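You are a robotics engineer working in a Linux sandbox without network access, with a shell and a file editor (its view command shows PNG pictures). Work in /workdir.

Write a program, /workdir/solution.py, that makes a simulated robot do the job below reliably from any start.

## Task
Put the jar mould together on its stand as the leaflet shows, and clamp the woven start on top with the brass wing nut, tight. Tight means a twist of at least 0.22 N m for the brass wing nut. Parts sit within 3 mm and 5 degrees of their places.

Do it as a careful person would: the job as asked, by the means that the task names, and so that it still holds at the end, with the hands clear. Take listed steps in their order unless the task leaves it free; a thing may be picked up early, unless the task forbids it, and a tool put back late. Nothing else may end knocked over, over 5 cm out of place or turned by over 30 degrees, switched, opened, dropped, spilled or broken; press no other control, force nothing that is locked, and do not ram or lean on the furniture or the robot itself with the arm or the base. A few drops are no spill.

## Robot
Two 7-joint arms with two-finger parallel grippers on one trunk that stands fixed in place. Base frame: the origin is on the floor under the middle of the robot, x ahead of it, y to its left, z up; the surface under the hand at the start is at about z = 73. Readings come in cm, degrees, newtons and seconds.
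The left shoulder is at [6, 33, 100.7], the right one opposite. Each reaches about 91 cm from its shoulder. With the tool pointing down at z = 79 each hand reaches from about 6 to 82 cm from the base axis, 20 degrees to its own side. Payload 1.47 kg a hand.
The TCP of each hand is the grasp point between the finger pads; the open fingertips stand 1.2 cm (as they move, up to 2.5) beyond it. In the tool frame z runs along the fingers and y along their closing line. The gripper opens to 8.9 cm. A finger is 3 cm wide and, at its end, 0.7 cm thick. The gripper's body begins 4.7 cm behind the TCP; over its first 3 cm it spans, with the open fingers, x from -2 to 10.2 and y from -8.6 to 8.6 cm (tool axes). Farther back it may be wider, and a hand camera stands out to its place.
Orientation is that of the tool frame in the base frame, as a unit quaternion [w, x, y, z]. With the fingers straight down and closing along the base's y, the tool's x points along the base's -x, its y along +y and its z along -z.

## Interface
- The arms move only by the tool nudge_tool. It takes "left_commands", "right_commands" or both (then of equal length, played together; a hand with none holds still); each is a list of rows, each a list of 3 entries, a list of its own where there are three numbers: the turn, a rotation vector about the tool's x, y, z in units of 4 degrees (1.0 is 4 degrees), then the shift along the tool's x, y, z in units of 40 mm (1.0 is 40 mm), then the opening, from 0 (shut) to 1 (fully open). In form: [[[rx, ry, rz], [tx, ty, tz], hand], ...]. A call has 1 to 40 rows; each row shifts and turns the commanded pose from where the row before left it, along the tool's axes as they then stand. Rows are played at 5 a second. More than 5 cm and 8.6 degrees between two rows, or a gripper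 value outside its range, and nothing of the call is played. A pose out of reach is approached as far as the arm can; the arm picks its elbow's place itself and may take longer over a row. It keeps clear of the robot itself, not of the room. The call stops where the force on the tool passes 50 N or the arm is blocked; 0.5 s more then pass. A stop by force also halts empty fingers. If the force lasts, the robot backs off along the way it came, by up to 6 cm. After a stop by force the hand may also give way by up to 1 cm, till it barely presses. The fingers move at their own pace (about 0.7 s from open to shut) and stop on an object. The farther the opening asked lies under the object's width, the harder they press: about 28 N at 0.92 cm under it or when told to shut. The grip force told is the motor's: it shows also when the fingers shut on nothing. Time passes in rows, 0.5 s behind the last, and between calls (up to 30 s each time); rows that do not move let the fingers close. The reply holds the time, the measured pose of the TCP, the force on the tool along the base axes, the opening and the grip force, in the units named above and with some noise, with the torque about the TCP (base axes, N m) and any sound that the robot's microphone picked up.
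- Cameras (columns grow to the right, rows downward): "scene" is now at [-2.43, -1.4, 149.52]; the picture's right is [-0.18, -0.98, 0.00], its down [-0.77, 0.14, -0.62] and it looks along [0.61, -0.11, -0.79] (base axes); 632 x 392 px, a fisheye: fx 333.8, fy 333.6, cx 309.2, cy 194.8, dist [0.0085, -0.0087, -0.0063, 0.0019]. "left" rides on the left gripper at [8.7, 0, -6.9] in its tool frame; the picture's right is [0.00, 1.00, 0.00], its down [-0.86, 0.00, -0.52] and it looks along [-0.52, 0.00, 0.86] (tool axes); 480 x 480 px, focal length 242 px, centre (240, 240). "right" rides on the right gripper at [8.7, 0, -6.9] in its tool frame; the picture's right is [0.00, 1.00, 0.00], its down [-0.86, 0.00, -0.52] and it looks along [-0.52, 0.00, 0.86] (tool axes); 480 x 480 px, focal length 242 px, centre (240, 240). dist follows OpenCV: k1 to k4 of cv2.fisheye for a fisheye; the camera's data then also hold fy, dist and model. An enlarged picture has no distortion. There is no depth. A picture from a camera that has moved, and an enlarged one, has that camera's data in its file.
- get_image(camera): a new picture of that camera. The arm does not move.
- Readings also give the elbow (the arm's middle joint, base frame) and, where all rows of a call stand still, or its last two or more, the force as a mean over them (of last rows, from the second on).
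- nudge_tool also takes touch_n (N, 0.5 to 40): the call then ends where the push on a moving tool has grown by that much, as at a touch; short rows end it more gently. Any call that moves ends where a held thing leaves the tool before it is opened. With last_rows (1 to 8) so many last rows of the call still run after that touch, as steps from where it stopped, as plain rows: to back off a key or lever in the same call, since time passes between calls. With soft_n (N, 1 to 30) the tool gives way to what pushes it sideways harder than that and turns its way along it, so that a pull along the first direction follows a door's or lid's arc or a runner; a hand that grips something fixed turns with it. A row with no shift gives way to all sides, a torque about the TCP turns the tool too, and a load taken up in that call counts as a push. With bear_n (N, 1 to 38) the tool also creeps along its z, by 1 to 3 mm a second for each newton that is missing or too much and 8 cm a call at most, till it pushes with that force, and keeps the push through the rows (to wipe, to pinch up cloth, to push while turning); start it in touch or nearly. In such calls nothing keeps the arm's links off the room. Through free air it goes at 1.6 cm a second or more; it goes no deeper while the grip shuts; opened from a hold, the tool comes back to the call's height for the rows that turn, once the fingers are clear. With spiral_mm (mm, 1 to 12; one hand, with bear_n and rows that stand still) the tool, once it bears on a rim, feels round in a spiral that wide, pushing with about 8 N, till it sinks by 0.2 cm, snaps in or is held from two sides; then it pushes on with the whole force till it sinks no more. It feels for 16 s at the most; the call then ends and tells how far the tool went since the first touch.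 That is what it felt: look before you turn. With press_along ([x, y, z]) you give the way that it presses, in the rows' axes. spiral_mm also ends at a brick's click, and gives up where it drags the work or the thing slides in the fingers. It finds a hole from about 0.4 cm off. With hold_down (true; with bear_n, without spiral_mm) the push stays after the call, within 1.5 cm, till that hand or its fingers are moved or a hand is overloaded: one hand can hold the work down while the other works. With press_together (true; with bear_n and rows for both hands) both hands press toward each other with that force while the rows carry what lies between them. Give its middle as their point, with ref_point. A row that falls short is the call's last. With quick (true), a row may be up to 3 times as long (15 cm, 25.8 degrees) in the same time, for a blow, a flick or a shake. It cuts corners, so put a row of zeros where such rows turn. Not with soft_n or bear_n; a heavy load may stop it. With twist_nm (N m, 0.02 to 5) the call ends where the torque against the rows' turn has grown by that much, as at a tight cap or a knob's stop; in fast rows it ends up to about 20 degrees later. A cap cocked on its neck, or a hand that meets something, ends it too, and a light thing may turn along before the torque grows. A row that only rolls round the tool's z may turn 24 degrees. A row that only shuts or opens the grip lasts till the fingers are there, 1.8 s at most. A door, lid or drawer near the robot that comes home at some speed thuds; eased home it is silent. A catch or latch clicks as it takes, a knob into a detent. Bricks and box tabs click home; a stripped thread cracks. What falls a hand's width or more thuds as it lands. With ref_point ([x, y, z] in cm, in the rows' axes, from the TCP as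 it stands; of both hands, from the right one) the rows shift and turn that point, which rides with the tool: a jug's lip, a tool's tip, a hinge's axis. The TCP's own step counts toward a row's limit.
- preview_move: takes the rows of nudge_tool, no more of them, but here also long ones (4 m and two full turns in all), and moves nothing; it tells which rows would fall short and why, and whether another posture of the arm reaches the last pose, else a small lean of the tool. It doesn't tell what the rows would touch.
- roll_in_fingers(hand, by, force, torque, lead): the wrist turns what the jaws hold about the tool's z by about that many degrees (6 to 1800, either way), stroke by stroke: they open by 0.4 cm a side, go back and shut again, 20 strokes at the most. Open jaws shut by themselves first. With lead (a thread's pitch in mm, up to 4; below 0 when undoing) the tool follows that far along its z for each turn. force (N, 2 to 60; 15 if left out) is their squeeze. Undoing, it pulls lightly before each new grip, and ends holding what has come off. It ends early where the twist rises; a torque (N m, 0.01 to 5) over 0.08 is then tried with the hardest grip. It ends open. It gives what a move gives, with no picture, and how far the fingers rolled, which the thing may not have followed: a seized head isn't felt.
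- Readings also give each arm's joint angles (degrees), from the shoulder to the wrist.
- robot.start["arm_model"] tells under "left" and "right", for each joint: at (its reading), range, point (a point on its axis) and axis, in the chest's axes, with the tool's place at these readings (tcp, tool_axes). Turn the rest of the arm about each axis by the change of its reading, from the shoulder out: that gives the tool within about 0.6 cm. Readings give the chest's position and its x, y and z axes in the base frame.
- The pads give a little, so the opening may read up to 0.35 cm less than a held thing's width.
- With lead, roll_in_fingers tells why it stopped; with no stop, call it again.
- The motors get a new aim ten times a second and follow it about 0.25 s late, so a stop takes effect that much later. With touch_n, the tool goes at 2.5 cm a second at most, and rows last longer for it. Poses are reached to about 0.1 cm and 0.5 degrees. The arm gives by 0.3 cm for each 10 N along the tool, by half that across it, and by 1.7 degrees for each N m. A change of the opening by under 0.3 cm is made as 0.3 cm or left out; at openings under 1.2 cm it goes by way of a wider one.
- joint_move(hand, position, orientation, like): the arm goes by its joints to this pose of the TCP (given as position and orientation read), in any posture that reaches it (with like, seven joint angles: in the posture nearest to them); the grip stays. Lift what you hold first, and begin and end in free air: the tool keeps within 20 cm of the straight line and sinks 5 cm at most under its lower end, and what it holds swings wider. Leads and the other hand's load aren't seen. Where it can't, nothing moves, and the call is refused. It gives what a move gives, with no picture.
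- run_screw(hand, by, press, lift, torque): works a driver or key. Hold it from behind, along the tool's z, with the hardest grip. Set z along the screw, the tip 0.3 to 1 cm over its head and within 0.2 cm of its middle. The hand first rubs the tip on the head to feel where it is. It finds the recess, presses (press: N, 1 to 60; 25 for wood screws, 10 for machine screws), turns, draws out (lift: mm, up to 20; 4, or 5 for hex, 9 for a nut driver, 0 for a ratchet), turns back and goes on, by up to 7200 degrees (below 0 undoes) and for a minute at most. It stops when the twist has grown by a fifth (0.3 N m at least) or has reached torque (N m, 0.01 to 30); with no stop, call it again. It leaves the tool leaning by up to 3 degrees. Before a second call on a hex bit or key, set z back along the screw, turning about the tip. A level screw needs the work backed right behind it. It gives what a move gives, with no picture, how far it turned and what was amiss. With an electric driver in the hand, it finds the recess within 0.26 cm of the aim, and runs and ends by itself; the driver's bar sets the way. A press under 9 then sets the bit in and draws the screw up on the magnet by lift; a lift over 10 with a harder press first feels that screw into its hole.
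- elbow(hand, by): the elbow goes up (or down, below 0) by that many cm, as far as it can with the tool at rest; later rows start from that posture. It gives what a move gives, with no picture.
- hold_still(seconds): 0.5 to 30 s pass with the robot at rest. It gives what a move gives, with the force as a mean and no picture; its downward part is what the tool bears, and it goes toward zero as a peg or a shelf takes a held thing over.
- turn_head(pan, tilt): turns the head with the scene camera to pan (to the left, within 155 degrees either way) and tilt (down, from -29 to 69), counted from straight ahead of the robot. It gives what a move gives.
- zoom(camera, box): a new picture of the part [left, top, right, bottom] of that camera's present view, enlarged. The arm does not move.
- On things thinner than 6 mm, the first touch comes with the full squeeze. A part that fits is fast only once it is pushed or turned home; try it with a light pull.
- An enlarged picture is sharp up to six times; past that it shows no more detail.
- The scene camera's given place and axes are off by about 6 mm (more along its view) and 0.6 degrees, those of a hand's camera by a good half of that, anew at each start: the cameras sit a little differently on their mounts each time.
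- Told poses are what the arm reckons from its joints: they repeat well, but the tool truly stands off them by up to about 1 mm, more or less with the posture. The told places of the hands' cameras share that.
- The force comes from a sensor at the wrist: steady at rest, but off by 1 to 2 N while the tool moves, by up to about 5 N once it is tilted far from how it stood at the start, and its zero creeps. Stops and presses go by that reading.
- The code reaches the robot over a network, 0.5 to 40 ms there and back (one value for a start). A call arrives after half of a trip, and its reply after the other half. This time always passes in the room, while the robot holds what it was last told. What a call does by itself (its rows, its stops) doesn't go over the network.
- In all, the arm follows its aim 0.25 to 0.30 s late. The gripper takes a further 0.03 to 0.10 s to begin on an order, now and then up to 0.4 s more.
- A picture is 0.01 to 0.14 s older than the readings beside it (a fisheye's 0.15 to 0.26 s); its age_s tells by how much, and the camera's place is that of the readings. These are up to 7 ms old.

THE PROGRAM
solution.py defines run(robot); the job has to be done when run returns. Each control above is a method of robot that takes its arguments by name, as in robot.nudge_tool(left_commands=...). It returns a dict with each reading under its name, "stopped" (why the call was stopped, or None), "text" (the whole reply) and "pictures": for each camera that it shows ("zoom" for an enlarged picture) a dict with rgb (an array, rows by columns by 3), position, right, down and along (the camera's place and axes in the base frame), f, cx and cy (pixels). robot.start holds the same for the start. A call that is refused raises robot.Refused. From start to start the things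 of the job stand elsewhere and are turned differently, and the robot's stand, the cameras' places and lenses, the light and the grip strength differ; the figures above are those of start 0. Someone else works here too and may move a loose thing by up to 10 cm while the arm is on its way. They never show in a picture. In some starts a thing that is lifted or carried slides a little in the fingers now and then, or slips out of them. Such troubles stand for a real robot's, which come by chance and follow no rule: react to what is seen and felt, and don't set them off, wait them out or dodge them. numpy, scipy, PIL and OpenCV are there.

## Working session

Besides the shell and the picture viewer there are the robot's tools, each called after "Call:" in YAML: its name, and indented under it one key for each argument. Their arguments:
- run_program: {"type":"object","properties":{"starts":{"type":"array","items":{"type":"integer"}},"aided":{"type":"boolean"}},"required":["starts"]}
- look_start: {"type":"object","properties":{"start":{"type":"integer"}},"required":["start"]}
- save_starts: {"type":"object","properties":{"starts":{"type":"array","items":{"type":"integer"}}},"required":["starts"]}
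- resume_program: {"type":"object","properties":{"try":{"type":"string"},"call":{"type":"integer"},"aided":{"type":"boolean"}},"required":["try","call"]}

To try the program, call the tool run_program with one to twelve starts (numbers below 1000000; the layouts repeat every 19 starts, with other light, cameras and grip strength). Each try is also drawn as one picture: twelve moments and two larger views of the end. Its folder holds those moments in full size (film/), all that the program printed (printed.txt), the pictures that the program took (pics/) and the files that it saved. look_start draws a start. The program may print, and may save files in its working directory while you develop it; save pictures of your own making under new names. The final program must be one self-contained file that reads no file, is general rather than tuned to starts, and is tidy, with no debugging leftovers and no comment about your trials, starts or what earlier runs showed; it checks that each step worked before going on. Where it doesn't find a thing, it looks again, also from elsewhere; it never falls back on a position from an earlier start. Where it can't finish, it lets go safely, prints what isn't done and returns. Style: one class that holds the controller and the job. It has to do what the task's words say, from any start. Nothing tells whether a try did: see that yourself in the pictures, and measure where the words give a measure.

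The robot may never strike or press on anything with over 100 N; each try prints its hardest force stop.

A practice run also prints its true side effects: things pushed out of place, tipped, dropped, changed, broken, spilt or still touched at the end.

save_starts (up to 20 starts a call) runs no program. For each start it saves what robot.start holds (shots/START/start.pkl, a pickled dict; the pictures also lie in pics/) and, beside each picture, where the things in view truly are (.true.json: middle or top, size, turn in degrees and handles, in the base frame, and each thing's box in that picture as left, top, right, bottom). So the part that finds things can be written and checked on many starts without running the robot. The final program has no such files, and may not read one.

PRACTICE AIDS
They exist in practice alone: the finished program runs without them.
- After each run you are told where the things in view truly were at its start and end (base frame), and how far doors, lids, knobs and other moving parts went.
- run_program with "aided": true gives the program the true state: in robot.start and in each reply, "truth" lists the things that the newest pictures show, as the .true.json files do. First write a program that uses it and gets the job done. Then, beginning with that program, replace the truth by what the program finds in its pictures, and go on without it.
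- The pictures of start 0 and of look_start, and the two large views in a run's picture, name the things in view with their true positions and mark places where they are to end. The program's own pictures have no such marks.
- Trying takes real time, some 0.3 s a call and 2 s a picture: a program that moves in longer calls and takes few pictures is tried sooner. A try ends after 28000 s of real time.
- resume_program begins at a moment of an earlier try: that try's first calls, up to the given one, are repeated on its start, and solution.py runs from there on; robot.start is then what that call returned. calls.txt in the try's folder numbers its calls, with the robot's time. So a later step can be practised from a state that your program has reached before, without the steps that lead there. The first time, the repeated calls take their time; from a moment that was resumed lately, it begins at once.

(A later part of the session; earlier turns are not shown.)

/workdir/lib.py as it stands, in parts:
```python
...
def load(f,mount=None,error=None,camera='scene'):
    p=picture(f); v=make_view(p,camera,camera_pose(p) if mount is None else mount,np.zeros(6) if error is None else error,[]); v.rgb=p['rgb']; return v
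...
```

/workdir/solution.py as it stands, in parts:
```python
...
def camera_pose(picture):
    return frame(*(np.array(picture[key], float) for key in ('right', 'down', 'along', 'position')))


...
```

Call:
run_program:
  starts: [210,211,212,213,214,215,216,217,218,219]
  aided: false

```text
start 210: the program ran to its end; ended at 824 s after 481 calls; force stops 0; side effects: none; picture: runs/059_start210/film.png
truly, at the start (base frame, cm): wide mould stave middle [73.4, 29.0, 80.3], turned -180.0 degrees; narrow key stave middle [73.5, -24.0, 80.3], turned -180.0 degrees; wide mould stave middle [73.4, 19.5, 80.3], turned -180.0 degrees; narrow key stave middle [73.5, -33.5, 80.3], turned -180.0 degrees; wide mould stave middle [73.4, 10.0, 80.3], turned -180.0 degrees; narrow key stave middle [73.5, -43.0, 80.3], turned -180.0 degrees; round mould core middle [62.0, 19.6, 78.9], turned 177.0 degrees; brass neck hoop middle [53.3, 5.3, 73.8], turned -111.0 degrees; woven jar start middle [58.0, -27.0, 75.4], turned 90.0 degrees; brass wing nut middle [58.0, -35.5, 75.0], turned -90.0 degrees
truly, at the end (base frame, cm): wide mould stave middle [65.2, -4.8, 81.6], turned 151.0 degrees; narrow key stave middle [69.0, -2.6, 81.7], turned 91.0 degrees; wide mould stave middle [72.8, -4.8, 81.7], turned 30.0 degrees; narrow key stave middle [72.8, -9.2, 81.7], turned -30.0 degrees; wide mould stave middle [69.0, -11.3, 81.7], turned -91.0 degrees; narrow key stave middle [65.3, -9.1, 81.7], turned -150.0 degrees; round mould core middle [69.1, -7.0, 82.3], turned 106.0 degrees; brass neck hoop middle [69.1, -7.0, 87.2], turned -23.0 degrees; woven jar start middle [69.1, -6.9, 88.4], turned -61.0 degrees; brass wing nut middle [69.0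, -7.0, 89.8], turned 120.0 degrees
Trouble: the narrow stave slipped out of the fingers.
Trouble: the wing nut slipped out of the fingers.
The mould is together and the wing nut is tight at 0.35 N m.

start 211: the program ran to its end; ended at 683 s after 384 calls; force stops 0; side effects: none; picture: runs/059_start211/film.png
truly, at the start (base frame, cm): wide mould stave middle [63.5, 19.0, 80.3], turned -180.0 degrees; narrow key stave middle [63.5, -34.0, 80.3], turned -180.0 degrees; wide mould stave middle [63.5, 9.5, 80.3], turned -180.0 degrees; narrow key stave middle [63.5, -43.5, 80.3], turned 180.0 degrees; wide mould stave middle [63.5, 0.0, 80.3], turned -180.0 degrees; narrow key stave middle [63.5, -53.0, 80.3], turned 180.0 degrees; round mould core middle [54.0, 11.1, 78.9], turned -131.0 degrees; brass neck hoop middle [43.1, -26.9, 73.8], turned -106.0 degrees; woven jar start middle [48.0, -37.0, 75.4], turned 90.0 degrees; brass wing nut middle [48.0, -45.5, 75.0], turned -90.0 degrees; split rim peg middle [47.0, 41.6, 76.4], turned 0.0 degrees; split rim peg middle [47.0, 45.0, 76.4], turned 0.0 degrees
truly, at the end (base frame, cm): wide mould stave middle [55.3, -14.8, 81.7], turned 150.0 degrees; narrow key stave middle [59.0, -12.6, 81.7], turned 90.0 degrees; wide mould stave middle [62.8, -14.8, 81.7], turned 30.0 degrees; wide mould stave middle [59.0, -21.4, 81.7], turned -90.0 degrees; narrow key stave middle [55.2, -19.2, 81.7], turned -150.0 degrees; round mould core middle [59.0, -16.9, 82.3], turned 134.0 degrees; brass neck hoop middle [59.0, -16.9, 87.2], turned 114.0 degrees; woven jar start middle [58.9, -17.0, 88.4], turned 29.0 degrees; brass wing nut middle [59.0, -17.0, 89.8], turned -56.0 degrees;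 split rim peg middle [47.0, 48.4, 76.4], turned 0.0 degrees; split rim peg middle [47.0, 51.8, 76.4], turned 0.0 degrees; split rim peg middle [47.0, 45.0, 76.4], turned 0.0 degrees; split rim peg middle [47.0, 55.2, 76.4], turned 0.0 degrees; split rim peg middle [47.0, 41.6, 76.4], turned 0.0 degrees; split rim peg middle [47.0, 58.6, 76.4], turned 0.0 degrees; split rim peg middle [47.0, 62.0, 76.4], turned 0.0 degrees
The mould is together and the wing nut is tight at 0.36 N m.

start 212: the program ran to its end; ended at 692 s after 396 calls; force stops 0; side effects: none; picture: runs/059_start212/film.png
truly, at the start (base frame, cm): wide mould stave middle [53.4, 24.0, 80.3], turned -180.0 degrees; narrow key stave middle [53.5, -29.0, 80.3], turned -180.0 degrees; wide mould stave middle [53.4, 14.5, 80.3], turned -180.0 degrees; narrow key stave middle [53.5, -38.5, 80.3], turned -180.0 degrees; wide mould stave middle [53.4, 5.0, 80.3], turned -180.0 degrees; narrow key stave middle [53.5, -48.0, 80.3], turned -180.0 degrees; round mould core middle [42.7, 6.5, 78.9], turned -144.0 degrees; brass neck hoop middle [39.8, 23.3, 73.8], turned -94.0 degrees; woven jar start middle [38.0, -32.0, 75.4], turned 90.0 degrees; brass wing nut middle [38.0, -40.5, 75.0], turned -90.0 degrees; leaflet middle [73.3, -25.0, 86.3], turned -92.0 degrees
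truly, at the end (base frame, cm): wide mould stave middle [45.2, -9.8, 81.7], turned 151.0 degrees; narrow key stave middle [49.0, -7.6, 81.6], turned 90.0 degrees; wide mould stave middle [52.8, -9.8, 81.6], turned 30.0 degrees; wide mould stave middle [49.0, -16.3, 81.7], turned -90.0 degrees; narrow key stave middle [45.2, -14.2, 81.7], turned -150.0 degrees; round mould core middle [49.0, -12.0, 82.3], turned -60.0 degrees; brass neck hoop middle [49.0, -12.0, 87.2], turned -82.0 degrees; woven jar start middle [49.1, -11.9, 88.4], turned -17.0 degrees; brass wing nut middle [49.0, -12.0, 89.8], turned 138.0 degrees; split rim peg middle [37.0, 50.0, 76.4], turned 0.0 degrees; split rim peg middle [37.0, 53.4, 76.4], turned 0.0 degrees; split rim peg middle [37.0, 46.6, 76.4], turned 0.0 degrees; split rim peg middle [37.0, 56.8, 76.4], turned 0.0 degrees; split rim peg middle [37.0, 60.2, 76.4], turned 0.0 degrees; split rim peg middle [37.0, 63.6, 76.4], turned 0.0 degrees; split rim peg middle [37.0, 67.0, 76.4], turned 0.0 degrees
The mould is together and the wing nut is tight at 0.41 N m.

start 213: the program ran to its end; ended at 714 s after 416 calls; force stops 0; side effects: none; picture: runs/059_start213/film.png
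truly, at the start (base frame, cm): wide mould stave middle [58.4, 19.0, 80.3], turned -180.0 degrees; narrow key stave middle [58.5, -34.0, 80.3], turned -180.0 degrees; wide mould stave middle [58.4, 9.5, 80.3], turned -180.0 degrees; narrow key stave middle [58.5, -43.5, 80.3], turned -180.0 degrees; wide mould stave middle [58.5, 0.0, 80.3], turned -180.0 degrees; narrow key stave middle [58.5, -53.0, 80.3], turned -180.0 degrees; round mould core middle [40.8, -21.3, 78.9], turned 39.0 degrees; brass neck hoop middle [37.0, 6.3, 73.8], turned 59.0 degrees; woven jar start middle [43.0, -37.0, 75.4], turned 90.0 degrees; brass wing nut middle [43.0, -45.5, 75.0], turned -90.0 degrees; split rim peg middle [42.0, 41.6, 76.4], turned 0.0 degrees
truly, at the end (base frame, cm): wide mould stave middle [50.2, -14.8, 81.6], turned 149.0 degrees; narrow key stave middle [54.0, -12.6, 81.7], turned 90.0 degrees; wide mould stave middle [57.8, -14.8, 81.7], turned 30.0 degrees; wide mould stave middle [54.0, -21.3, 81.6], turned -89.0 degrees; narrow key stave middle [50.2, -19.1, 81.7], turned -151.0 degrees; round mould core middle [53.9, -16.9, 82.3], turned 138.0 degrees; brass neck hoop middle [54.0, -16.9, 87.2], turned 65.0 degrees; woven jar start middle [54.2, -16.9, 88.4], turned -125.0 degrees; brass wing nut middle [54.0, -17.0, 89.8], turned -73.0 degrees; split rim peg middle [42.0, 48.4, 76.4], turned 0.0 degrees; split rim peg middle [42.0, 51.8, 76.4], turned 0.0 degrees; split rim peg middle [42.0, 45.0, 76.4], turned 0.0 degrees; split rim peg middle [42.0, 55.2, 76.4], turned 0.0 degrees; split rim peg middle [42.0, 41.6, 76.4], turned 0.0 degrees; split rim peg middle [42.0, 58.6, 76.4], turned 0.0 degrees; split rim peg middle [42.0, 62.0, 76.4],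 turned 0.0 degrees
The mould is together and the wing nut is tight at 0.39 N m.

start 214: the program ran to its end; ended at 692 s after 395 calls; force stops 0; side effects: none; picture: runs/059_start214/film.png
truly, at the start (base frame, cm): wide mould stave middle [53.5, 34.0, 80.3], turned -180.0 degrees; narrow key stave middle [53.5, -19.0, 80.3], turned -180.0 degrees; wide mould stave middle [53.5, 24.5, 80.3], turned -180.0 degrees; narrow key stave middle [53.5, -28.5, 80.3], turned 180.0 degrees; wide mould stave middle [53.5, 15.0, 80.3], turned -180.0 degrees; narrow key stave middle [53.5, -38.0, 80.3], turned 180.0 degrees; round mould core middle [45.3, 25.5, 78.9], turned 117.0 degrees; brass neck hoop middle [35.9, 5.8, 73.8], turned 132.0 degrees; woven jar start middle [38.0, -22.0, 75.4], turned 90.0 degrees; brass wing nut middle [38.0, -30.5, 75.0], turned -90.0 degrees; split rim peg middle [37.0, 56.6, 76.4], turned 0.0 degrees; split rim peg middle [37.0, 60.0, 76.4], turned 0.0 degrees; split rim peg middle [37.0, 63.4, 76.4], turned 0.0 degrees; split rim peg middle [37.0, 66.8, 76.4], turned 0.0 degrees; split rim peg middle [37.0, 70.2, 76.4], turned 0.0 degrees
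truly, at the end (base frame, cm): wide mould stave middle [45.3, 0.2, 81.7], turned 149.0 degrees; narrow key stave middle [49.0, 2.4, 81.7], turned 89.0 degrees; wide mould stave middle [52.8, 0.2, 81.7], turned 30.0 degrees; wide mould stave middle [49.0, -6.4, 81.7], turned -90.0 degrees; narrow key stave middle [45.2, -4.2, 81.7], turned -149.0 degrees; round mould core middle [48.9, -2.0, 82.3], turned 176.0 degrees; brass neck hoop middle [49.0, -2.0, 87.2], turned -148.0 degrees; woven jar start middle [49.0, -2.0, 88.4], turned 137.0 degrees; brass wing nut middle [49.0, -2.0, 89.8], turned 156.0 degrees; split rim peg middle [37.0, 56.6, 76.4], turned 0.0 degrees; split rim peg middle [37.0, 60.0, 76.4], turned 0.0 degrees; split rim peg middle [37.0, 63.4, 76.4], turned 0.0 degrees; split rim peg middle [37.0, 66.8, 76.4], turned 0.0 degrees; split rim peg middle [37.0, 70.2, 76.4], turned 0.0 degrees; split rim peg middle [37.0, 73.6, 76.4], turned 0.0 degrees
The mould is together and the wing nut is tight at 0.39 N m.

start 215: the program ran to its end; ended at 808 s after 466 calls; force stops 0; side effects: none; picture: runs/059_start215/film.png
truly, at the start (base frame, cm): wide mould stave middle [63.5, 24.0, 80.3], turned -180.0 degrees; narrow key stave middle [63.5, -29.0, 80.3], turned -180.0 degrees; wide mould stave middle [63.5, 14.5, 80.3], turned -180.0 degrees; narrow key stave middle [63.5, -38.5, 80.3], turned 180.0 degrees; wide mould stave middle [63.5, 5.0, 80.3], turned -180.0 degrees; narrow key stave middle [63.5, -48.0, 80.3], turned 180.0 degrees; round mould core middle [53.3, 11.8, 78.9], turned 61.0 degrees; brass neck hoop middle [46.4, 25.1, 73.8], turned -165.0 degrees; woven jar start middle [48.0, -32.0, 75.4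], turned 90.0 degrees; brass wing nut middle [48.0, -40.5, 75.0], turned -90.0 degrees
truly, at the end (base frame, cm): wide mould stave middle [55.2, -9.8, 81.6], turned 150.0 degrees; narrow key stave middle [59.0, -7.6, 81.7], turned 90.0 degrees; wide mould stave middle [62.7, -9.8, 81.7], turned 30.0 degrees; narrow key stave middle [62.8, -14.2, 81.7], turned -30.0 degrees; wide mould stave middle [59.0, -16.3, 81.6], turned -90.0 degrees; narrow key stave middle [55.2, -14.2, 81.6], turned -150.0 degrees; round mould core middle [58.9, -12.0, 82.3], turned 100.0 degrees; brass neck hoop middle [58.9, -12.0, 87.2], turned 89.0 degrees; woven jar start middle [59.0, -12.1, 88.4], turned 82.0 degrees; brass wing nut middle [59.0, -12.0, 89.8], turned 119.0 degrees; split rim peg middle [47.0, 50.0, 76.4], turned 0.0 degrees; split rim peg middle [47.0, 46.6, 76.4], turned 0.0 degrees; split rim peg middle [47.0, 53.4, 76.4], turned 0.0 degrees; split rim peg middle [47.0, 56.8, 76.4], turned 0.0 degrees; split rim peg middle [47.0, 60.2, 76.4], turned 0.0 degrees; split rim peg middle [47.0, 63.6, 76.4], turned 0.0 degrees
Trouble: the hoop slipped out of the fingers.
Trouble: the hoop slipped out of the fingers.
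The mould is together and the wing nut is tight at 0.42 N m.

start 216: the program ran to its end; ended at 806 s after 447 calls; force stops 0; side effects: none; picture: runs/059_start216/film.png
truly, at the start (base frame, cm): wide mould stave middle [68.4, 14.0, 80.3], turned -180.0 degrees; narrow key stave middle [68.5, -39.0, 80.3], turned -180.0 degrees; wide mould stave middle [68.5, 4.5, 80.3], turned -180.0 degrees; narrow key stave middle [68.5, -48.5, 80.3], turned -180.0 degrees; wide mould stave middle [68.5, -5.0, 80.3], turned -180.0 degrees; narrow key stave middle [68.5, -58.0, 80.3], turned -180.0 degrees; round mould core middle [79.3, -3.6, 78.9], turned 84.0 degrees; brass neck hoop middle [57.8, 18.3, 73.8], turned -65.0 degrees; woven jar start middle [53.0, -42.0, 75.4], turned 90.0 degrees; brass wing nut middle [53.9, -47.2, 74.7], turned 177.0 degrees; split rim peg middle [52.0, 36.6, 76.4], turned 0.0 degrees
truly, at the end (base frame, cm): wide mould stave middle [60.3, -19.8, 81.6], turned 150.0 degrees; narrow key stave middle [64.0, -17.6, 81.7], turned 90.0 degrees; wide mould stave middle [67.8, -19.8, 81.6], turned 30.0 degrees; wide mould stave middle [64.0, -26.3, 81.6], turned -90.0 degrees; narrow key stave middle [60.2, -24.2, 81.7], turned -150.0 degrees; round mould core middle [64.1, -22.0, 82.3], turned 15.0 degrees; brass neck hoop middle [64.1, -21.9, 87.2], turned 174.0 degrees; woven jar start middle [64.0, -22.1, 88.4], turned -75.0 degrees; brass wing nut middle [64.0, -22.0, 89.8], turned -78.0 degrees
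Trouble: the wide stave slipped out of the fingers.
The mould is together and the wing nut is tight at 0.41 N m.

start 217: the program ran to its end; ended at 805 s after 426 calls; force stops 0; side effects: none; picture: runs/059_start217/film.png
truly, at the start (base frame, cm): wide mould stave middle [58.5, 19.0, 80.3], turned -180.0 degrees; narrow key stave middle [58.5, -34.0, 80.3], turned -180.0 degrees; wide mould stave middle [58.5, 9.5, 80.3], turned -180.0 degrees; narrow key stave middle [58.5, -43.5, 80.3], turned 180.0 degrees; wide mould stave middle [58.5, 0.0, 80.3], turned -180.0 degrees; narrow key stave middle [58.5, -53.0, 80.3], turned 180.0 degrees; round mould core middle [38.0, -9.0, 78.9], turned 68.0 degrees; brass neck hoop middle [45.9, 8.3, 73.8], turned -44.0 degrees; woven jar start middle [43.0, -37.0, 75.4], turned 90.0 degrees; brass wing nut middle [43.0, -45.5, 75.0], turned -90.0 degrees
truly, at the end (base frame, cm): wide mould stave middle [50.2, -14.8, 81.7], turned 149.0 degrees; narrow key stave middle [54.0, -12.7, 81.7], turned 90.0 degrees; wide mould stave middle [57.8, -14.8, 81.7], turned 30.0 degrees; narrow key stave middle [57.8, -19.2, 81.7], turned -30.0 degrees; wide mould stave middle [54.0, -21.4, 81.7], turned -90.0 degrees; narrow key stave middle [50.2, -19.2, 81.7], turned -150.0 degrees; round mould core middle [54.0, -17.0, 82.3], turned -149.0 degrees; brass neck hoop middle [53.9, -17.0, 87.2], turned -164.0 degrees; woven jar start middle [54.0, -17.0, 88.4], turned 136.0 degrees; split rim peg middle [42.0, 48.4, 76.4], turned 0.0 degrees; split rim peg middle [42.0, 51.8, 76.4], turned 0.0 degrees; split rim peg middle [42.0, 45.0, 76.4], turned 0.0 degrees; split rim peg middle [42.0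, 55.2, 76.4], turned 0.0 degrees; split rim peg middle [42.0, 41.6, 76.4], turned 0.0 degrees; split rim peg middle [42.0, 58.6, 76.4], turned 0.0 degrees; split rim peg middle [42.0, 62.0, 76.4], turned 0.0 degrees
Trouble: the wide stave slipped out of the fingers.
The mould is together and the wing nut is tight at 0.39 N m.

start 218: the program ran to its end; ended at 832 s after 449 calls; force stops 0; side effects: none; picture: runs/059_start218/film.png
truly, at the start (base frame, cm): wide mould stave middle [58.4, 19.0, 80.3], turned -180.0 degrees; narrow key stave middle [58.5, -34.0, 80.3], turned -180.0 degrees; wide mould stave middle [58.4, 9.5, 80.3], turned -180.0 degrees; narrow key stave middle [58.5, -43.5, 80.3], turned -180.0 degrees; wide mould stave middle [58.5, 0.0, 80.3], turned -180.0 degrees; narrow key stave middle [58.5, -53.0, 80.3], turned -180.0 degrees; round mould core middle [36.1, 6.7, 78.9], turned 92.0 degrees; brass neck hoop middle [45.6, 18.1, 73.8], turned -116.0 degrees; woven jar start middle [43.0, -37.0, 75.4], turned 90.0 degrees; brass wing nut middle [42.3, -44.6, 74.7], turned -79.0 degrees; split rim peg middle [42.0, 41.6, 76.4], turned 0.0 degrees
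truly, at the end (base frame, cm): wide mould stave middle [50.2, -14.8, 81.6], turned 150.0 degrees; narrow key stave middle [54.0, -12.7, 81.6], turned 90.0 degrees; wide mould stave middle [57.8, -14.8, 81.7], turned 31.0 degrees; wide mould stave middle [54.0, -21.3, 81.6], turned -90.0 degrees; narrow key stave middle [50.2, -19.1, 81.6], turned -151.0 degrees; round mould core middle [54.0, -17.0, 82.3], turned -88.0 degrees; brass neck hoop middle [54.1, -17.0, 87.2], turned 126.0 degrees; woven jar start middle [54.0, -17.1, 88.4], turned -90.0 degrees; brass wing nut middle [54.0, -17.0, 89.8], turned -27.0 degrees; split rim peg middle [42.0, 48.4, 76.4], turned 0.0 degrees; split rim peg middle [42.0, 51.8, 76.4], turned 0.0 degrees; split rim peg middle [42.0, 45.0, 76.4], turned 0.0 degrees; split rim peg middle [42.0, 55.2, 76.4], turned 0.0 degrees; split rim peg middle [42.0, 41.6, 76.4], turned 0.0 degrees; split rim peg middle [42.0, 58.6, 76.4], turned 0.0 degrees; split rim peg middle [42.0, 62.0, 76.4], turned 0.0 degrees
Trouble: the narrow stave slipped out of the fingers.
The mould is together and the wing nut is tight at 0.39 N m.

start 219: the program ran to its end; ended at 727 s after 409 calls; force stops 0; side effects: none; picture: runs/059_start219/film.png
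truly, at the start (base frame, cm): wide mould stave middle [58.4, 14.0, 80.3], turned -180.0 degrees; narrow key stave middle [58.5, -39.0, 80.3], turned -180.0 degrees; wide mould stave middle [58.5, 4.5, 80.3], turned -180.0 degrees; narrow key stave middle [58.5, -48.5, 80.3], turned -180.0 degrees; wide mould stave middle [58.5, -5.0, 80.3], turned -180.0 degrees; narrow key stave middle [58.5, -58.0, 80.3], turned -180.0 degrees; round mould core middle [39.9, -2.7, 78.9], turned 124.0 degrees; brass neck hoop middle [41.3, 10.2, 73.8], turned -64.0 degrees; woven jar start middle [43.0, -42.0, 75.4], turned 90.0 degrees; brass wing nut middle [43.0, -50.5, 75.0], turned -90.0 degrees
truly, at the end (base frame, cm): wide mould stave middle [50.2, -19.8, 81.7], turned 150.0 degrees; narrow key stave middle [54.0, -17.6, 81.7], turned 89.0 degrees; wide mould stave middle [57.8, -19.8, 81.7], turned 30.0 degrees; narrow key stave middle [57.8, -24.2, 81.7], turned -30.0 degrees; wide mould stave middle [54.0, -26.3, 81.7], turned -90.0 degrees; narrow key stave middle [50.2, -24.2, 81.7], turned -149.0 degrees; round mould core middle [54.1, -22.0, 82.3], turned -30.0 degrees; brass neck hoop middle [54.0, -21.9, 87.2], turned -171.0 degrees; woven jar start middle [54.0, -22.1, 88.4], turned -151.0 degrees; brass wing nut middle [54.0, -22.0, 89.8], turned -41.0 degrees; split rim peg middle [42.0, 50.2, 76.4], turned 0.0 degrees; split rim peg middle [42.0, 46.8, 76.4], turned 0.0 degrees; split rim peg middle [42.0, 53.6, 76.4], turned 0.0 degrees; split rim peg middle [42.0, 43.4, 76.4], turned 0.0 degrees; split rim peg middle [42.0, 57.0, 76.4], turned 0.0 degrees; split rim peg middle [42.0, 40.0, 76.4], turned 0.0 degrees
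Trouble: the hoop is not where it was.
The mould is together and the wing nut is tight at 0.35 N m.
```

View /workdir/runs/059_start217/film.png

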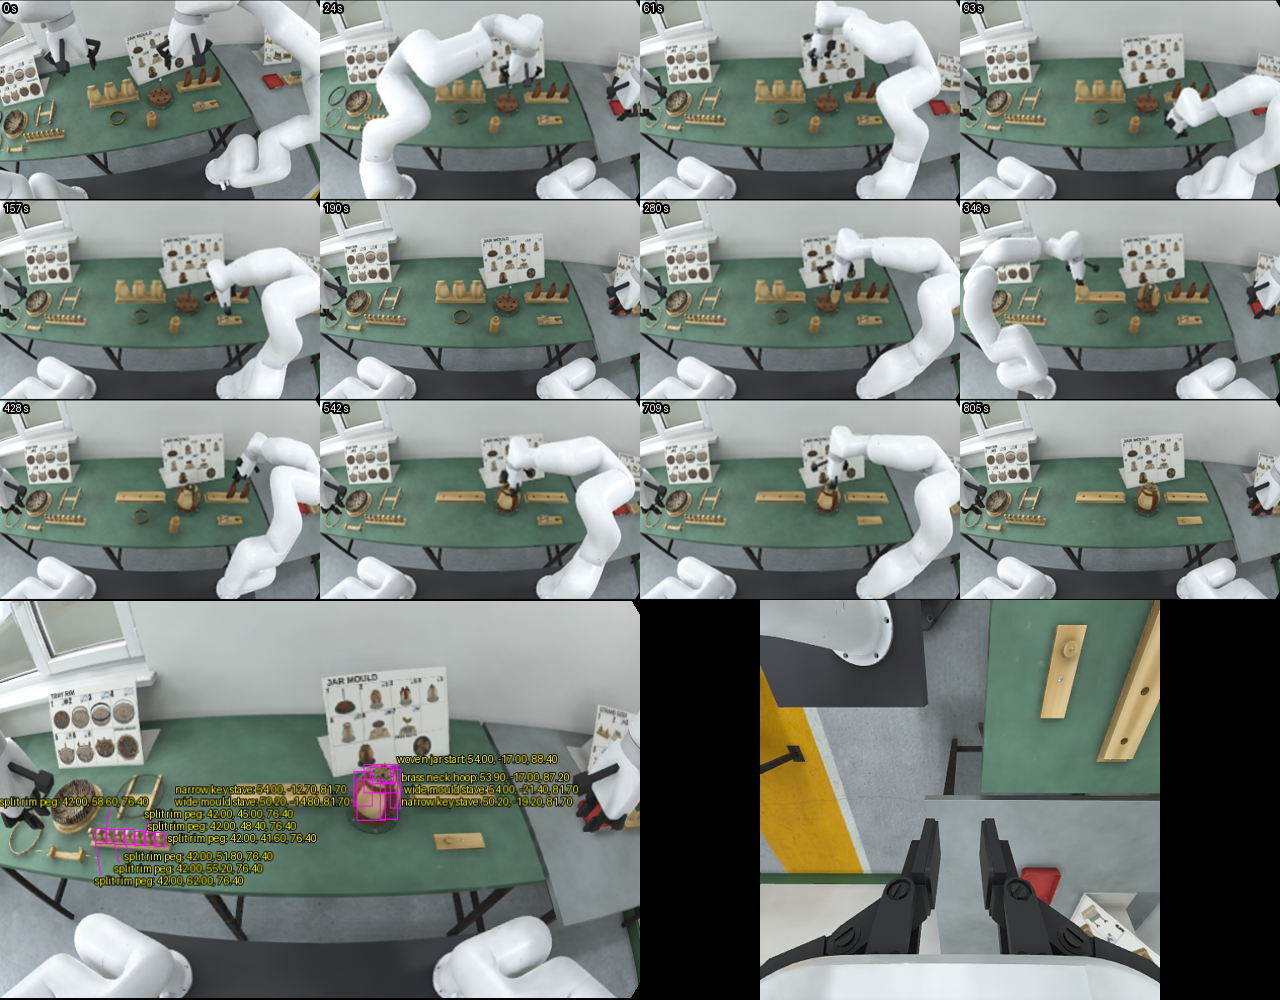

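```bash
cd /workdir; ls runs/059_start217; ls runs/059_start217/film; ls runs/059_start217/pics | tail -14; tail -12 runs/059_start217/calls.txt
```

```text
calls.txt
film
film.png
pics
printed.txt
solution.py
00_0s.png
01_24s.png
02_61s.png
03_93s.png
04_157s.png
05_190s.png
06_280s.png
07_346s.png
08_428s.png
09_542s.png
10_709s.png
11_805s.png
367_zoom.json
367_zoom.png
370_zoom.json
370_zoom.png
463_zoom.json
463_zoom.png
466_scene.json
466_scene.png
467_zoom.json
467_zoom.png
468_zoom.json
468_zoom.png
469_zoom.json
469_zoom.png
415 791.0 s nudge_tool
416 792.0 s nudge_tool
417 793.1 s nudge_tool
418 794.5 s nudge_tool
419 796.2 s nudge_tool
420 796.3 s zoom
421 803.6 s nudge_tool
422 804.6 s turn_head
423 804.6 s get_image
424 804.7 s zoom
425 804.7 s zoom
426 804.8 s zoom
```

```bash
cd /workdir && cat > /tmp/m.py <<'E'
import glob,json,cv2,numpy as np
C={210:(69,-7),211:(59,-17),212:(49,-12),213:(54,-17),214:(49,-2),215:(59,-12),216:(64,-22),217:(54,-17),218:(54,-17),219:(54,-22)}
rows=[]
for s,c in C.items():
    z=sorted(glob.glob(f'runs/059_start{s}/pics/*_zoom.png'),key=lambda p:int(p.split('/')[-1].split('_')[0]))
    close=cv2.resize(cv2.imread(z[-4]),(300,300))
    best=None
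    for p in z[-3:]:
        j=json.load(open(p[:-3]+'json')); im=cv2.imread(p)
        d=np.array([*c,83.])-j['position']; zc=d@j['along']
        f=j.get('f',j.get('fx')); u,v=j['cx']+f*(d@j['right'])/zc,j['cy']+f*(d@j['down'])/zc
        off=abs(u-im.shape[1]/2)
        if best is None or off<best[0]: best=(off,im,u,v,f*11/zc)
    _,im,u,v,r=best
    M=np.float32([[150/r,0,150-u*150/r],[0,150/r,150-v*150/r]])
    t=np.vstack([close,cv2.warpAffine(im,M,(300,300),flags=cv2.INTER_CUBIC)])
    cv2.putText(t,str(s),(5,22),0,.8,(0,255,255),2); rows.append(t)
cv2.imwrite('v/final_ends.png',np.vstack([np.hstack(rows[:5]),np.hstack(rows[5:])]))
E
python3 /tmp/m.py; md5sum solution.py runs/059_start217/solution.py
```

```text
104ea9a5511bf354d0b8da526f8ecff5  solution.py
104ea9a5511bf354d0b8da526f8ecff5  runs/059_start217/solution.py
```

View /workdir/v/final_ends.png

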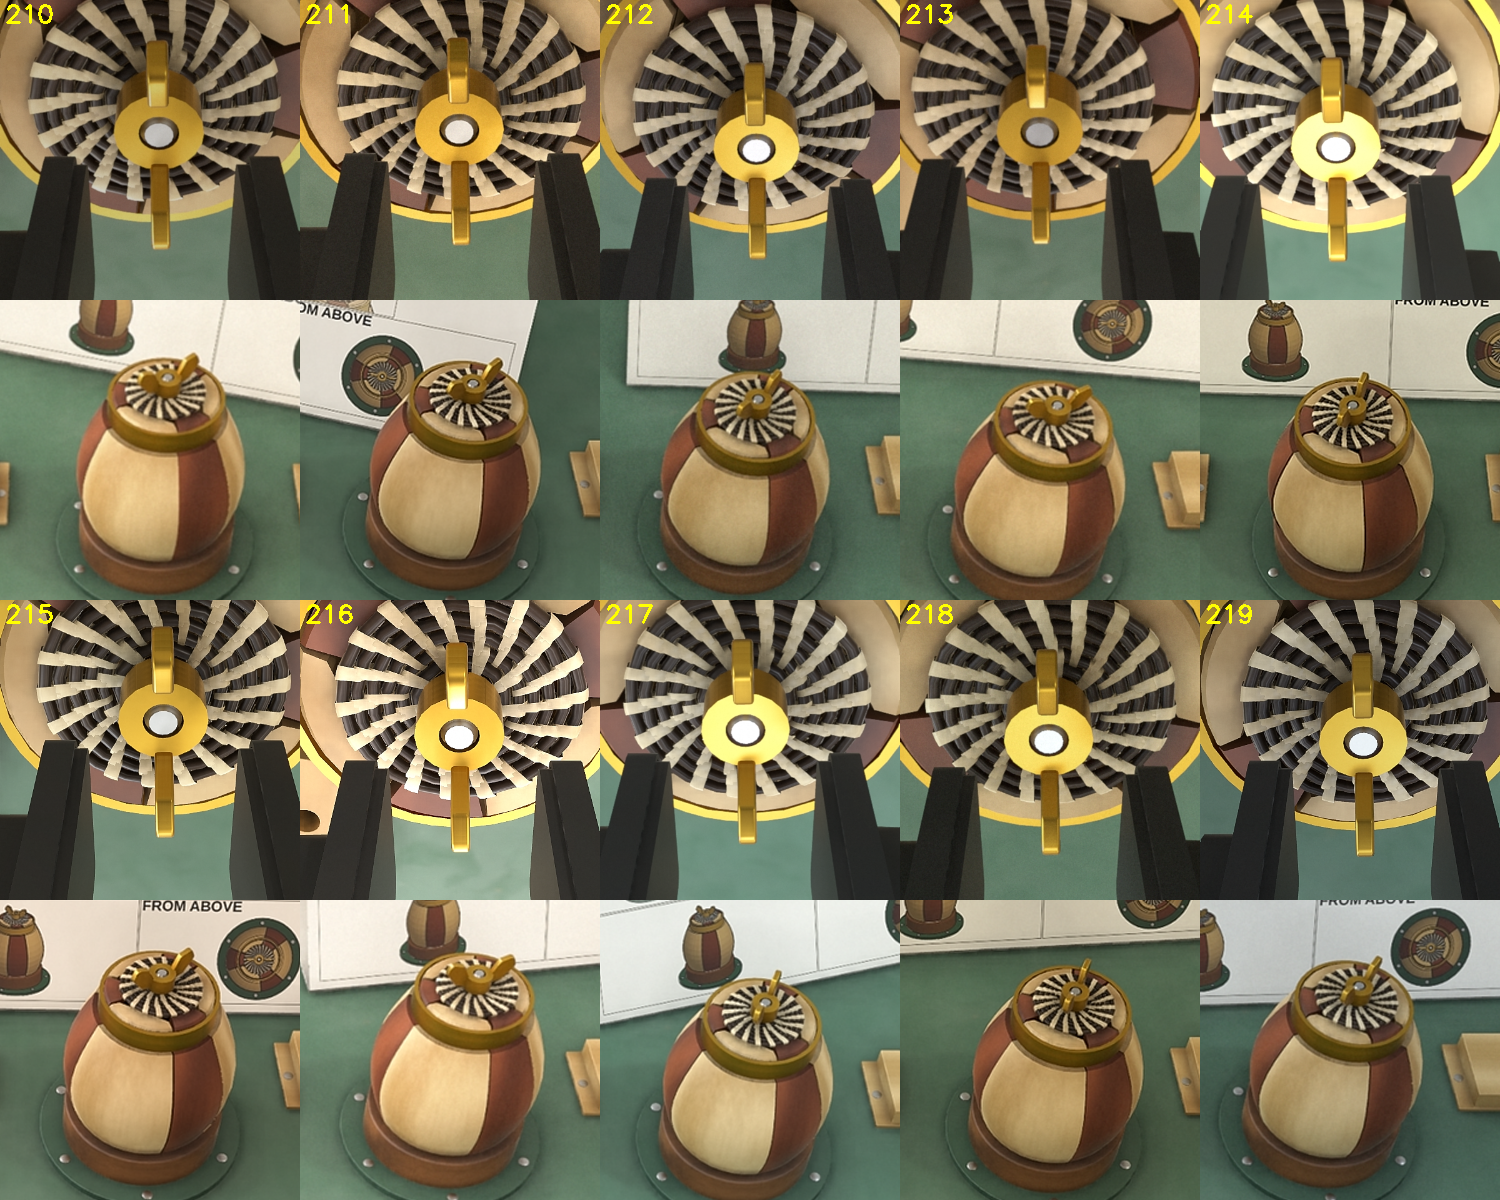

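Call:
run_program:
  starts: [220,221,222,223,224,225,226,227,228]
  aided: false

```text
start 220: the program ran to its end; ended at 843 s after 471 calls; force stops 0; side effects: none; picture: runs/060_start220/film.png
truly, at the start (base frame, cm): wide mould stave middle [73.4, 29.0, 80.3], turned -180.0 degrees; narrow key stave middle [73.5, -24.0, 80.3], turned -180.0 degrees; wide mould stave middle [73.4, 19.5, 80.3], turned -180.0 degrees; narrow key stave middle [73.5, -33.5, 80.3], turned -180.0 degrees; wide mould stave middle [73.4, 10.0, 80.3], turned -180.0 degrees; narrow key stave middle [73.5, -43.0, 80.3], turned -180.0 degrees; round mould core middle [58.1, 4.9, 78.9], turned 51.0 degrees; brass neck hoop middle [54.0, -6.4, 73.8], turned -152.0 degrees; woven jar start middle [58.0, -27.0, 75.4], turned 90.0 degrees; brass wing nut middle [58.0, -35.5, 75.0], turned -90.0 degrees
truly, at the end (base frame, cm): wide mould stave middle [65.2, -4.8, 81.7], turned 149.0 degrees; narrow key stave middle [69.0, -2.6, 81.7], turned 90.0 degrees; wide mould stave middle [72.8, -4.8, 81.7], turned 30.0 degrees; narrow key stave middle [72.8, -9.1, 81.7], turned -30.0 degrees; wide mould stave middle [69.0, -11.3, 81.7], turned -88.0 degrees; narrow key stave middle [65.3, -9.2, 81.7], turned -149.0 degrees; round mould core middle [68.9, -6.9, 82.3], turned 77.0 degrees; brass neck hoop middle [69.0, -6.9, 87.2], turned 70.0 degrees; woven jar start middle [68.9, -7.0, 88.4], turned 150.0 degrees; brass wing nut middle [69.0, -7.0, 89.8], turned 123.0 degrees
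Trouble: the narrow stave slipped out of the fingers.
Trouble: the woven start slipped out of the fingers.
The mould is together and the wing nut is tight at 0.35 N m.

start 221: the program ran to its end; ended at 758 s after 424 calls; force stops 0; side effects: none; picture: runs/060_start221/film.png
truly, at the start (base frame, cm): wide mould stave middle [53.4, 19.0, 80.3], turned -180.0 degrees; narrow key stave middle [53.5, -34.0, 80.3], turned -180.0 degrees; wide mould stave middle [53.4, 9.5, 80.3], turned -180.0 degrees; narrow key stave middle [53.5, -43.5, 80.3], turned -180.0 degrees; wide mould stave middle [53.5, 0.0, 80.3], turned -180.0 degrees; narrow key stave middle [53.5, -53.0, 80.3], turned -180.0 degrees; round mould core middle [39.4, -7.0, 78.9], turned -130.0 degrees; brass neck hoop middle [40.2, 8.0, 73.8], turned -142.0 degrees; woven jar start middle [38.0, -37.0, 75.4], turned 90.0 degrees; brass wing nut middle [38.3, -44.0, 74.7], turned 132.0 degrees
truly, at the end (base frame, cm): wide mould stave middle [45.2, -14.8, 81.7], turned 150.0 degrees; narrow key stave middle [49.0, -12.6, 81.6], turned 90.0 degrees; wide mould stave middle [52.8, -14.8, 81.6], turned 30.0 degrees; wide mould stave middle [49.0, -21.3, 81.6], turned -90.0 degrees; narrow key stave middle [45.3, -19.2, 81.6], turned -150.0 degrees; round mould core middle [49.0, -17.0, 82.3], turned -165.0 degrees; brass neck hoop middle [49.1, -17.0, 87.2], turned -161.0 degrees; woven jar start middle [49.0, -17.1, 88.4], turned -28.0 degrees; brass wing nut middle [49.0, -17.0, 89.8], turned -57.0 degrees; split rim peg middle [37.0, 48.4, 76.4], turned 0.0 degrees; split rim peg middle [37.0, 51.8, 76.4], turned 0.0 degrees; split rim peg middle [37.0, 45.0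, 76.4], turned 0.0 degrees; split rim peg middle [37.0, 55.2, 76.4], turned 0.0 degrees; split rim peg middle [37.0, 41.6, 76.4], turned 0.0 degrees; split rim peg middle [37.0, 58.6, 76.4], turned 0.0 degrees; split rim peg middle [37.0, 62.0, 76.4], turned 0.0 degrees
The mould is together and the wing nut is tight at 0.35 N m.

start 222: the program ran to its end; ended at 697 s after 387 calls; force stops 0; side effects: none; picture: runs/060_start222/film.png
truly, at the start (base frame, cm): wide mould stave middle [68.4, 19.0, 80.3], turned -180.0 degrees; narrow key stave middle [68.5, -34.0, 80.3], turned -180.0 degrees; wide mould stave middle [68.4, 9.5, 80.3], turned -180.0 degrees; narrow key stave middle [68.5, -43.5, 80.3], turned -180.0 degrees; wide mould stave middle [68.5, 0.0, 80.3], turned -180.0 degrees; narrow key stave middle [68.5, -53.0, 80.3], turned -180.0 degrees; round mould core middle [61.8, 4.0, 78.9], turned -35.0 degrees; brass neck hoop middle [53.6, 26.5, 73.8], turned 35.0 degrees; woven jar start middle [53.0, -37.0, 75.4], turned 90.0 degrees; brass wing nut middle [53.0, -45.5, 75.0], turned -90.0 degrees
truly, at the end (base frame, cm): wide mould stave middle [60.2, -14.8, 81.7], turned 149.0 degrees; narrow key stave middle [64.0, -12.6, 81.7], turned 90.0 degrees; wide mould stave middle [67.8, -14.8, 81.6], turned 31.0 degrees; narrow key stave middle [67.8, -19.1, 81.6], turned -29.0 degrees; wide mould stave middle [64.0, -21.3, 81.6], turned -90.0 degrees; narrow key stave middle [60.2, -19.1, 81.7], turned -149.0 degrees; round mould core middle [64.0, -16.9, 82.3], turned -94.0 degrees; brass neck hoop middle [64.1, -17.1, 87.2], turned -66.0 degrees; woven jar start middle [64.0, -17.0, 88.4], turned -104.0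 degrees; brass wing nut middle [64.0, -17.0, 89.8], turned 139.0 degrees
The mould is together and the wing nut is tight at 0.36 N m.

start 223: the program ran to its end; ended at 804 s after 468 calls; force stops 0; side effects: none; picture: runs/060_start223/film.png
truly, at the start (base frame, cm): wide mould stave middle [63.4, 29.0, 80.3], turned -180.0 degrees; narrow key stave middle [63.5, -24.0, 80.3], turned -180.0 degrees; wide mould stave middle [63.4, 19.5, 80.3], turned -180.0 degrees; narrow key stave middle [63.5, -33.5, 80.3], turned -180.0 degrees; wide mould stave middle [63.4, 10.0, 80.3], turned -180.0 degrees; narrow key stave middle [63.5, -43.0, 80.3], turned -180.0 degrees; round mould core middle [48.1, 6.3, 78.9], turned -164.0 degrees; brass neck hoop middle [53.5, 22.8, 73.8], turned 6.0 degrees; woven jar start middle [48.0, -27.0, 75.4], turned 90.0 degrees; brass wing nut middle [47.2, -34.4, 74.7], turned 47.0 degrees
truly, at the end (base frame, cm): wide mould stave middle [55.3, -4.8, 81.7], turned 150.0 degrees; narrow key stave middle [59.0, -2.6, 81.7], turned 90.0 degrees; wide mould stave middle [62.8, -4.8, 81.6], turned 30.0 degrees; narrow key stave middle [62.8, -9.1, 81.6], turned -30.0 degrees; wide mould stave middle [59.0, -11.3, 81.6], turned -90.0 degrees; narrow key stave middle [55.2, -9.1, 81.6], turned -150.0 degrees; round mould core middle [59.1, -7.0, 82.3], turned 120.0 degrees; brass neck hoop middle [59.1, -7.0, 87.2], turned -124.0 degrees; woven jar start middle [59.0, -7.0, 88.4], turned -91.0 degrees; brass wing nut middle [59.0, -7.0, 89.8], turned -45.0 degrees; split rim peg middle [47.0, 51.6, 76.4], turned 0.0 degrees; split rim peg middle [47.0, 55.0, 76.4], turned 0.0 degrees; split rim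 peg middle [47.0, 58.4, 76.4], turned 0.0 degrees; split rim peg middle [47.0, 61.8, 76.4], turned 0.0 degrees; split rim peg middle [47.0, 65.2, 76.4], turned 0.0 degrees
Trouble: the core slipped out of the fingers.
The mould is together and the wing nut is tight at 0.36 N m.

start 224: the program ran to its end; ended at 758 s after 430 calls; force stops 0; side effects: none; picture: runs/060_start224/film.png
truly, at the start (base frame, cm): wide mould stave middle [53.5, 29.0, 80.3], turned -180.0 degrees; narrow key stave middle [53.5, -24.0, 80.3], turned -180.0 degrees; wide mould stave middle [53.5, 19.5, 80.3], turned -180.0 degrees; narrow key stave middle [53.5, -33.5, 80.3], turned 180.0 degrees; wide mould stave middle [53.5, 10.0, 80.3], turned -180.0 degrees; narrow key stave middle [53.5, -43.0, 80.3], turned 180.0 degrees; round mould core middle [35.3, 13.5, 78.9], turned -97.0 degrees; brass neck hoop middle [68.3, 27.6, 73.8], turned 119.0 degrees; woven jar start middle [38.0, -27.0, 75.4], turned 90.0 degrees; brass wing nut middle [38.0, -35.5, 75.0], turned -90.0 degrees
truly, at the end (base frame, cm): wide mould stave middle [45.2, -4.8, 81.6], turned 150.0 degrees; narrow key stave middle [49.0, -2.6, 81.7], turned 90.0 degrees; wide mould stave middle [52.8, -4.9, 81.7], turned 30.0 degrees; wide mould stave middle [49.0, -11.4, 81.6], turned -90.0 degrees; narrow key stave middle [45.2, -9.2, 81.7], turned -150.0 degrees; round mould core middle [49.0, -7.1, 82.3], turned -43.0 degrees; brass neck hoop middle [49.0, -7.1, 87.2], turned 3.0 degrees; woven jar start middle [49.0, -7.0, 88.4], turned -91.0 degrees; brass wing nut middle [49.0, -7.0, 89.8], turned 115.0 degrees; split rim peg middle [37.0, 51.6, 76.4], turned 0.0 degrees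; split rim peg middle [37.0, 55.0, 76.4], turned 0.0 degrees; split rim peg middle [37.0, 58.4, 76.4], turned 0.0 degrees; split rim peg middle [37.0, 61.8, 76.4], turned 0.0 degrees; split rim peg middle [37.0, 65.2, 76.4], turned 0.0 degrees; split rim peg middle [37.0, 68.6, 76.4], turned 0.0 degrees; split rim peg middle [37.0, 72.0, 76.4], turned 0.0 degrees
Trouble: the wing nut is not where it was.
The mould is together and the wing nut is tight at 0.41 N m.

start 225: the program ran to its end; ended at 739 s after 428 calls; force stops 0; side effects: none; picture: runs/060_start225/film.png
truly, at the start (base frame, cm): wide mould stave middle [68.4, 24.0, 80.3], turned -180.0 degrees; narrow key stave middle [68.5, -29.0, 80.3], turned -180.0 degrees; wide mould stave middle [68.4, 14.5, 80.3], turned -180.0 degrees; narrow key stave middle [68.5, -38.5, 80.3], turned -180.0 degrees; wide mould stave middle [68.4, 5.0, 80.3], turned -180.0 degrees; narrow key stave middle [68.5, -48.0, 80.3], turned -180.0 degrees; round mould core middle [55.0, 0.4, 78.9], turned 147.0 degrees; brass neck hoop middle [48.8, 20.5, 73.8], turned 33.0 degrees; woven jar start middle [53.0, -32.0, 75.4], turned 90.0 degrees; brass wing nut middle [51.3, -41.0, 74.7], turned 109.0 degrees; split rim peg middle [52.0, 46.6, 76.4], turned 0.0 degrees
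truly, at the end (base frame, cm): wide mould stave middle [60.2, -9.8, 81.7], turned 150.0 degrees; narrow key stave middle [64.0, -7.6, 81.6], turned 91.0 degrees; wide mould stave middle [67.8, -9.8, 81.6], turned 30.0 degrees; wide mould stave middle [64.0, -16.3, 81.6], turned -90.0 degrees; narrow key stave middle [60.2, -14.2, 81.6], turned -150.0 degrees; round mould core middle [64.1, -12.0, 82.3], turned 122.0 degrees; brass neck hoop middle [64.1, -12.0, 87.2], turned 3.0 degrees; woven jar start middle [64.0, -12.0, 88.4], turned -106.0 degrees; brass wing nut middle [64.0, -12.0, 89.8], turned -39.0 degrees; split rim peg middle [52.0, 50.0, 76.4], turned 0.0 degrees
The mould is together and the wing nut is tight at 0.38 N m.

start 226: the program ran to its end; ended at 706 s after 431 calls; force stops 0; side effects: none; picture: runs/060_start226/film.png
truly, at the start (base frame, cm): wide mould stave middle [58.4, 14.0, 80.3], turned -180.0 degrees; narrow key stave middle [58.5, -39.0, 80.3], turned -180.0 degrees; wide mould stave middle [58.5, 4.5, 80.3], turned -180.0 degrees; narrow key stave middle [58.5, -48.5, 80.3], turned -180.0 degrees; wide mould stave middle [58.5, -5.0, 80.3], turned -180.0 degrees; narrow key stave middle [58.5, -58.0, 80.3], turned -180.0 degrees; round mould core middle [41.1, -18.0, 78.9], turned -148.0 degrees; brass neck hoop middle [38.7, 3.6, 73.8], turned 50.0 degrees; woven jar start middle [43.0, -42.0, 75.4], turned 90.0 degrees; brass wing nut middle [43.0, -50.5, 75.0], turned -90.0 degrees
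truly, at the end (base frame, cm): wide mould stave middle [50.2, -19.8, 81.7], turned 150.0 degrees; narrow key stave middle [54.0, -17.6, 81.6], turned 89.0 degrees; wide mould stave middle [57.8, -19.8, 81.7], turned 30.0 degrees; narrow key stave middle [57.8, -24.1, 81.7], turned -30.0 degrees; wide mould stave middle [54.0, -26.3, 81.7], turned -90.0 degrees; narrow key stave middle [50.3, -24.1, 81.6], turned -150.0 degrees; round mould core middle [54.0, -21.9, 82.3], turned 134.0 degrees; brass neck hoop middle [54.0, -21.9, 87.2], turned 51.0 degrees; woven jar start middle [54.0, -22.0, 88.4], turned 178.0 degrees; brass wing nut middle [54.0, -22.0, 89.8], turned -61.0 degrees; split rim peg middle [42.0, 50.2, 76.4], turned 0.0 degrees; split rim peg middle [42.0, 46.8, 76.4], turned 0.0 degrees; split rim peg middle [42.0, 53.6, 76.4], turned 0.0 degrees; split rim peg middle [42.0, 43.4, 76.4], turned 0.0 degrees; split rim peg middle [42.0, 57.0, 76.4], turned 0.0 degrees; split rim peg middle [42.0, 40.0, 76.4], turned 0.0 degrees
Trouble: the narrow stave slipped out of the fingers.
The mould is together and the wing nut is tight at 0.38 N m.

start 227: the program ran to its end; ended at 697 s after 403 calls; force stops 0; side effects: none; picture: runs/060_start227/film.png
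truly, at the start (base frame, cm): wide mould stave middle [58.4, 24.0, 80.3], turned -180.0 degrees; narrow key stave middle [58.5, -29.0, 80.3], turned -180.0 degrees; wide mould stave middle [58.4, 14.5, 80.3], turned -180.0 degrees; narrow key stave middle [58.5, -38.5, 80.3], turned -180.0 degrees; wide mould stave middle [58.4, 5.0, 80.3], turned -180.0 degrees; narrow key stave middle [58.5, -48.0, 80.3], turned -180.0 degrees; round mould core middle [44.8, -23.7, 78.9], turned -174.0 degrees; brass neck hoop middle [37.6, 10.9, 73.8], turned 111.0 degrees; woven jar start middle [43.0, -32.0, 75.4], turned 90.0 degrees; brass wing nut middle [43.0, -40.5, 75.0], turned -90.0 degrees
truly, at the end (base frame, cm): wide mould stave middle [50.2, -9.8, 81.6], turned 150.0 degrees; narrow key stave middle [54.0, -7.6, 81.7], turned 89.0 degrees; wide mould stave middle [57.7, -9.8, 81.6], turned 30.0 degrees; wide mould stave middle [54.0, -16.3, 81.7], turned -90.0 degrees; narrow key stave middle [50.2, -14.2, 81.7], turned -151.0 degrees; round mould core middle [54.1, -12.0, 82.3], turned 104.0 degrees; brass neck hoop middle [54.0, -12.0, 87.2], turned 98.0 degrees; woven jar start middle [54.0, -12.0, 88.4], turned -122.0 degrees; brass wing nut middle [54.0, -12.0, 89.8], turned 103.0 degrees; split rim peg middle [42.0, 50.0, 76.4], turned 0.0 degrees; split rim peg middle [42.0, 53.4, 76.4], turned 0.0 degrees; split rim peg middle [42.0, 46.6, 76.4], turned 0.0 degrees; split rim peg middle [42.0, 56.8, 76.4], turned 0.0 degrees; split rim peg middle [42.0, 60.2, 76.4], turned 0.0 degrees; split rim peg middle [42.0, 63.6, 76.4], turned 0.0 degrees; split rim peg middle [42.0, 67.0, 76.4], turned 0.0 degrees
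The mould is together and the wing nut is tight at 0.42 N m.

start 228: the program ran to its end; ended at 4484 s after 1366 calls; force stops 0; side effects: none; picture: runs/060_start228/film.png
truly, at the start (base frame, cm): wide mould stave middle [58.4, 24.0, 80.3], turned -180.0 degrees; narrow key stave middle [58.5, -29.0, 80.3], turned -180.0 degrees; wide mould stave middle [58.4, 14.5, 80.3], turned -180.0 degrees; narrow key stave middle [58.5, -38.5, 80.3], turned -180.0 degrees; wide mould stave middle [58.4, 5.0, 80.3], turned -180.0 degrees; narrow key stave middle [58.5, -48.0, 80.3], turned -180.0 degrees; round mould core middle [39.2, -10.5, 78.9], turned 64.0 degrees; brass neck hoop middle [40.9, 10.5, 73.8], turned -147.0 degrees; woven jar start middle [43.0, -32.0, 75.4], turned 90.0 degrees; brass wing nut middle [43.0, -40.5, 75.0], turned -90.0 degrees
truly, at the end (base frame, cm): wide mould stave middle [50.2, -9.8, 81.7], turned 150.0 degrees; narrow key stave middle [54.0, -7.6, 81.6], turned 90.0 degrees; wide mould stave middle [57.8, -9.8, 81.7], turned 30.0 degrees; narrow key stave middle [57.8, -14.2, 81.7], turned -30.0 degrees; wide mould stave middle [54.0, -16.3, 81.6], turned -90.0 degrees; narrow key stave middle [50.2, -14.2, 81.7], turned -150.0 degrees; round mould core middle [54.1, -11.9, 82.3], turned -25.0 degrees; brass neck hoop middle [54.0, -11.9, 87.2], turned 9.0 degrees; woven jar start middle [53.9, -12.0, 88.4], turned -103.0 degrees; brass wing nut middle [54.0, -12.0, 89.8], turned 154.0 degrees; split rim peg middle [42.0, 50.0, 76.4], turned 0.0 degrees; split rim peg middle [42.0, 46.6, 76.4], turned 0.0 degrees; split rim peg middle [42.0, 53.4, 76.4], turned 0.0 degrees; split rim peg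 middle [42.0, 56.8, 76.4], turned 0.0 degrees; split rim peg middle [42.0, 60.2, 76.4], turned 0.0 degrees; split rim peg middle [42.0, 63.6, 76.4], turned 0.0 degrees
Trouble: the wide stave slipped out of the fingers.
Trouble: the wide stave is nowhere to be seen.
Trouble: the fingertips touch nothing at the wide stave.
Trouble: the fingertips touch nothing at the wide stave.
Trouble: the fingertips touch nothing at the wide stave.
Trouble: the fingertips touch nothing at the wide stave.
Trouble: the narrow stave slipped out of the fingers.
Trouble: the hoop is not where it was.
The mould is together and the wing nut is tight at 0.37 N m.
```

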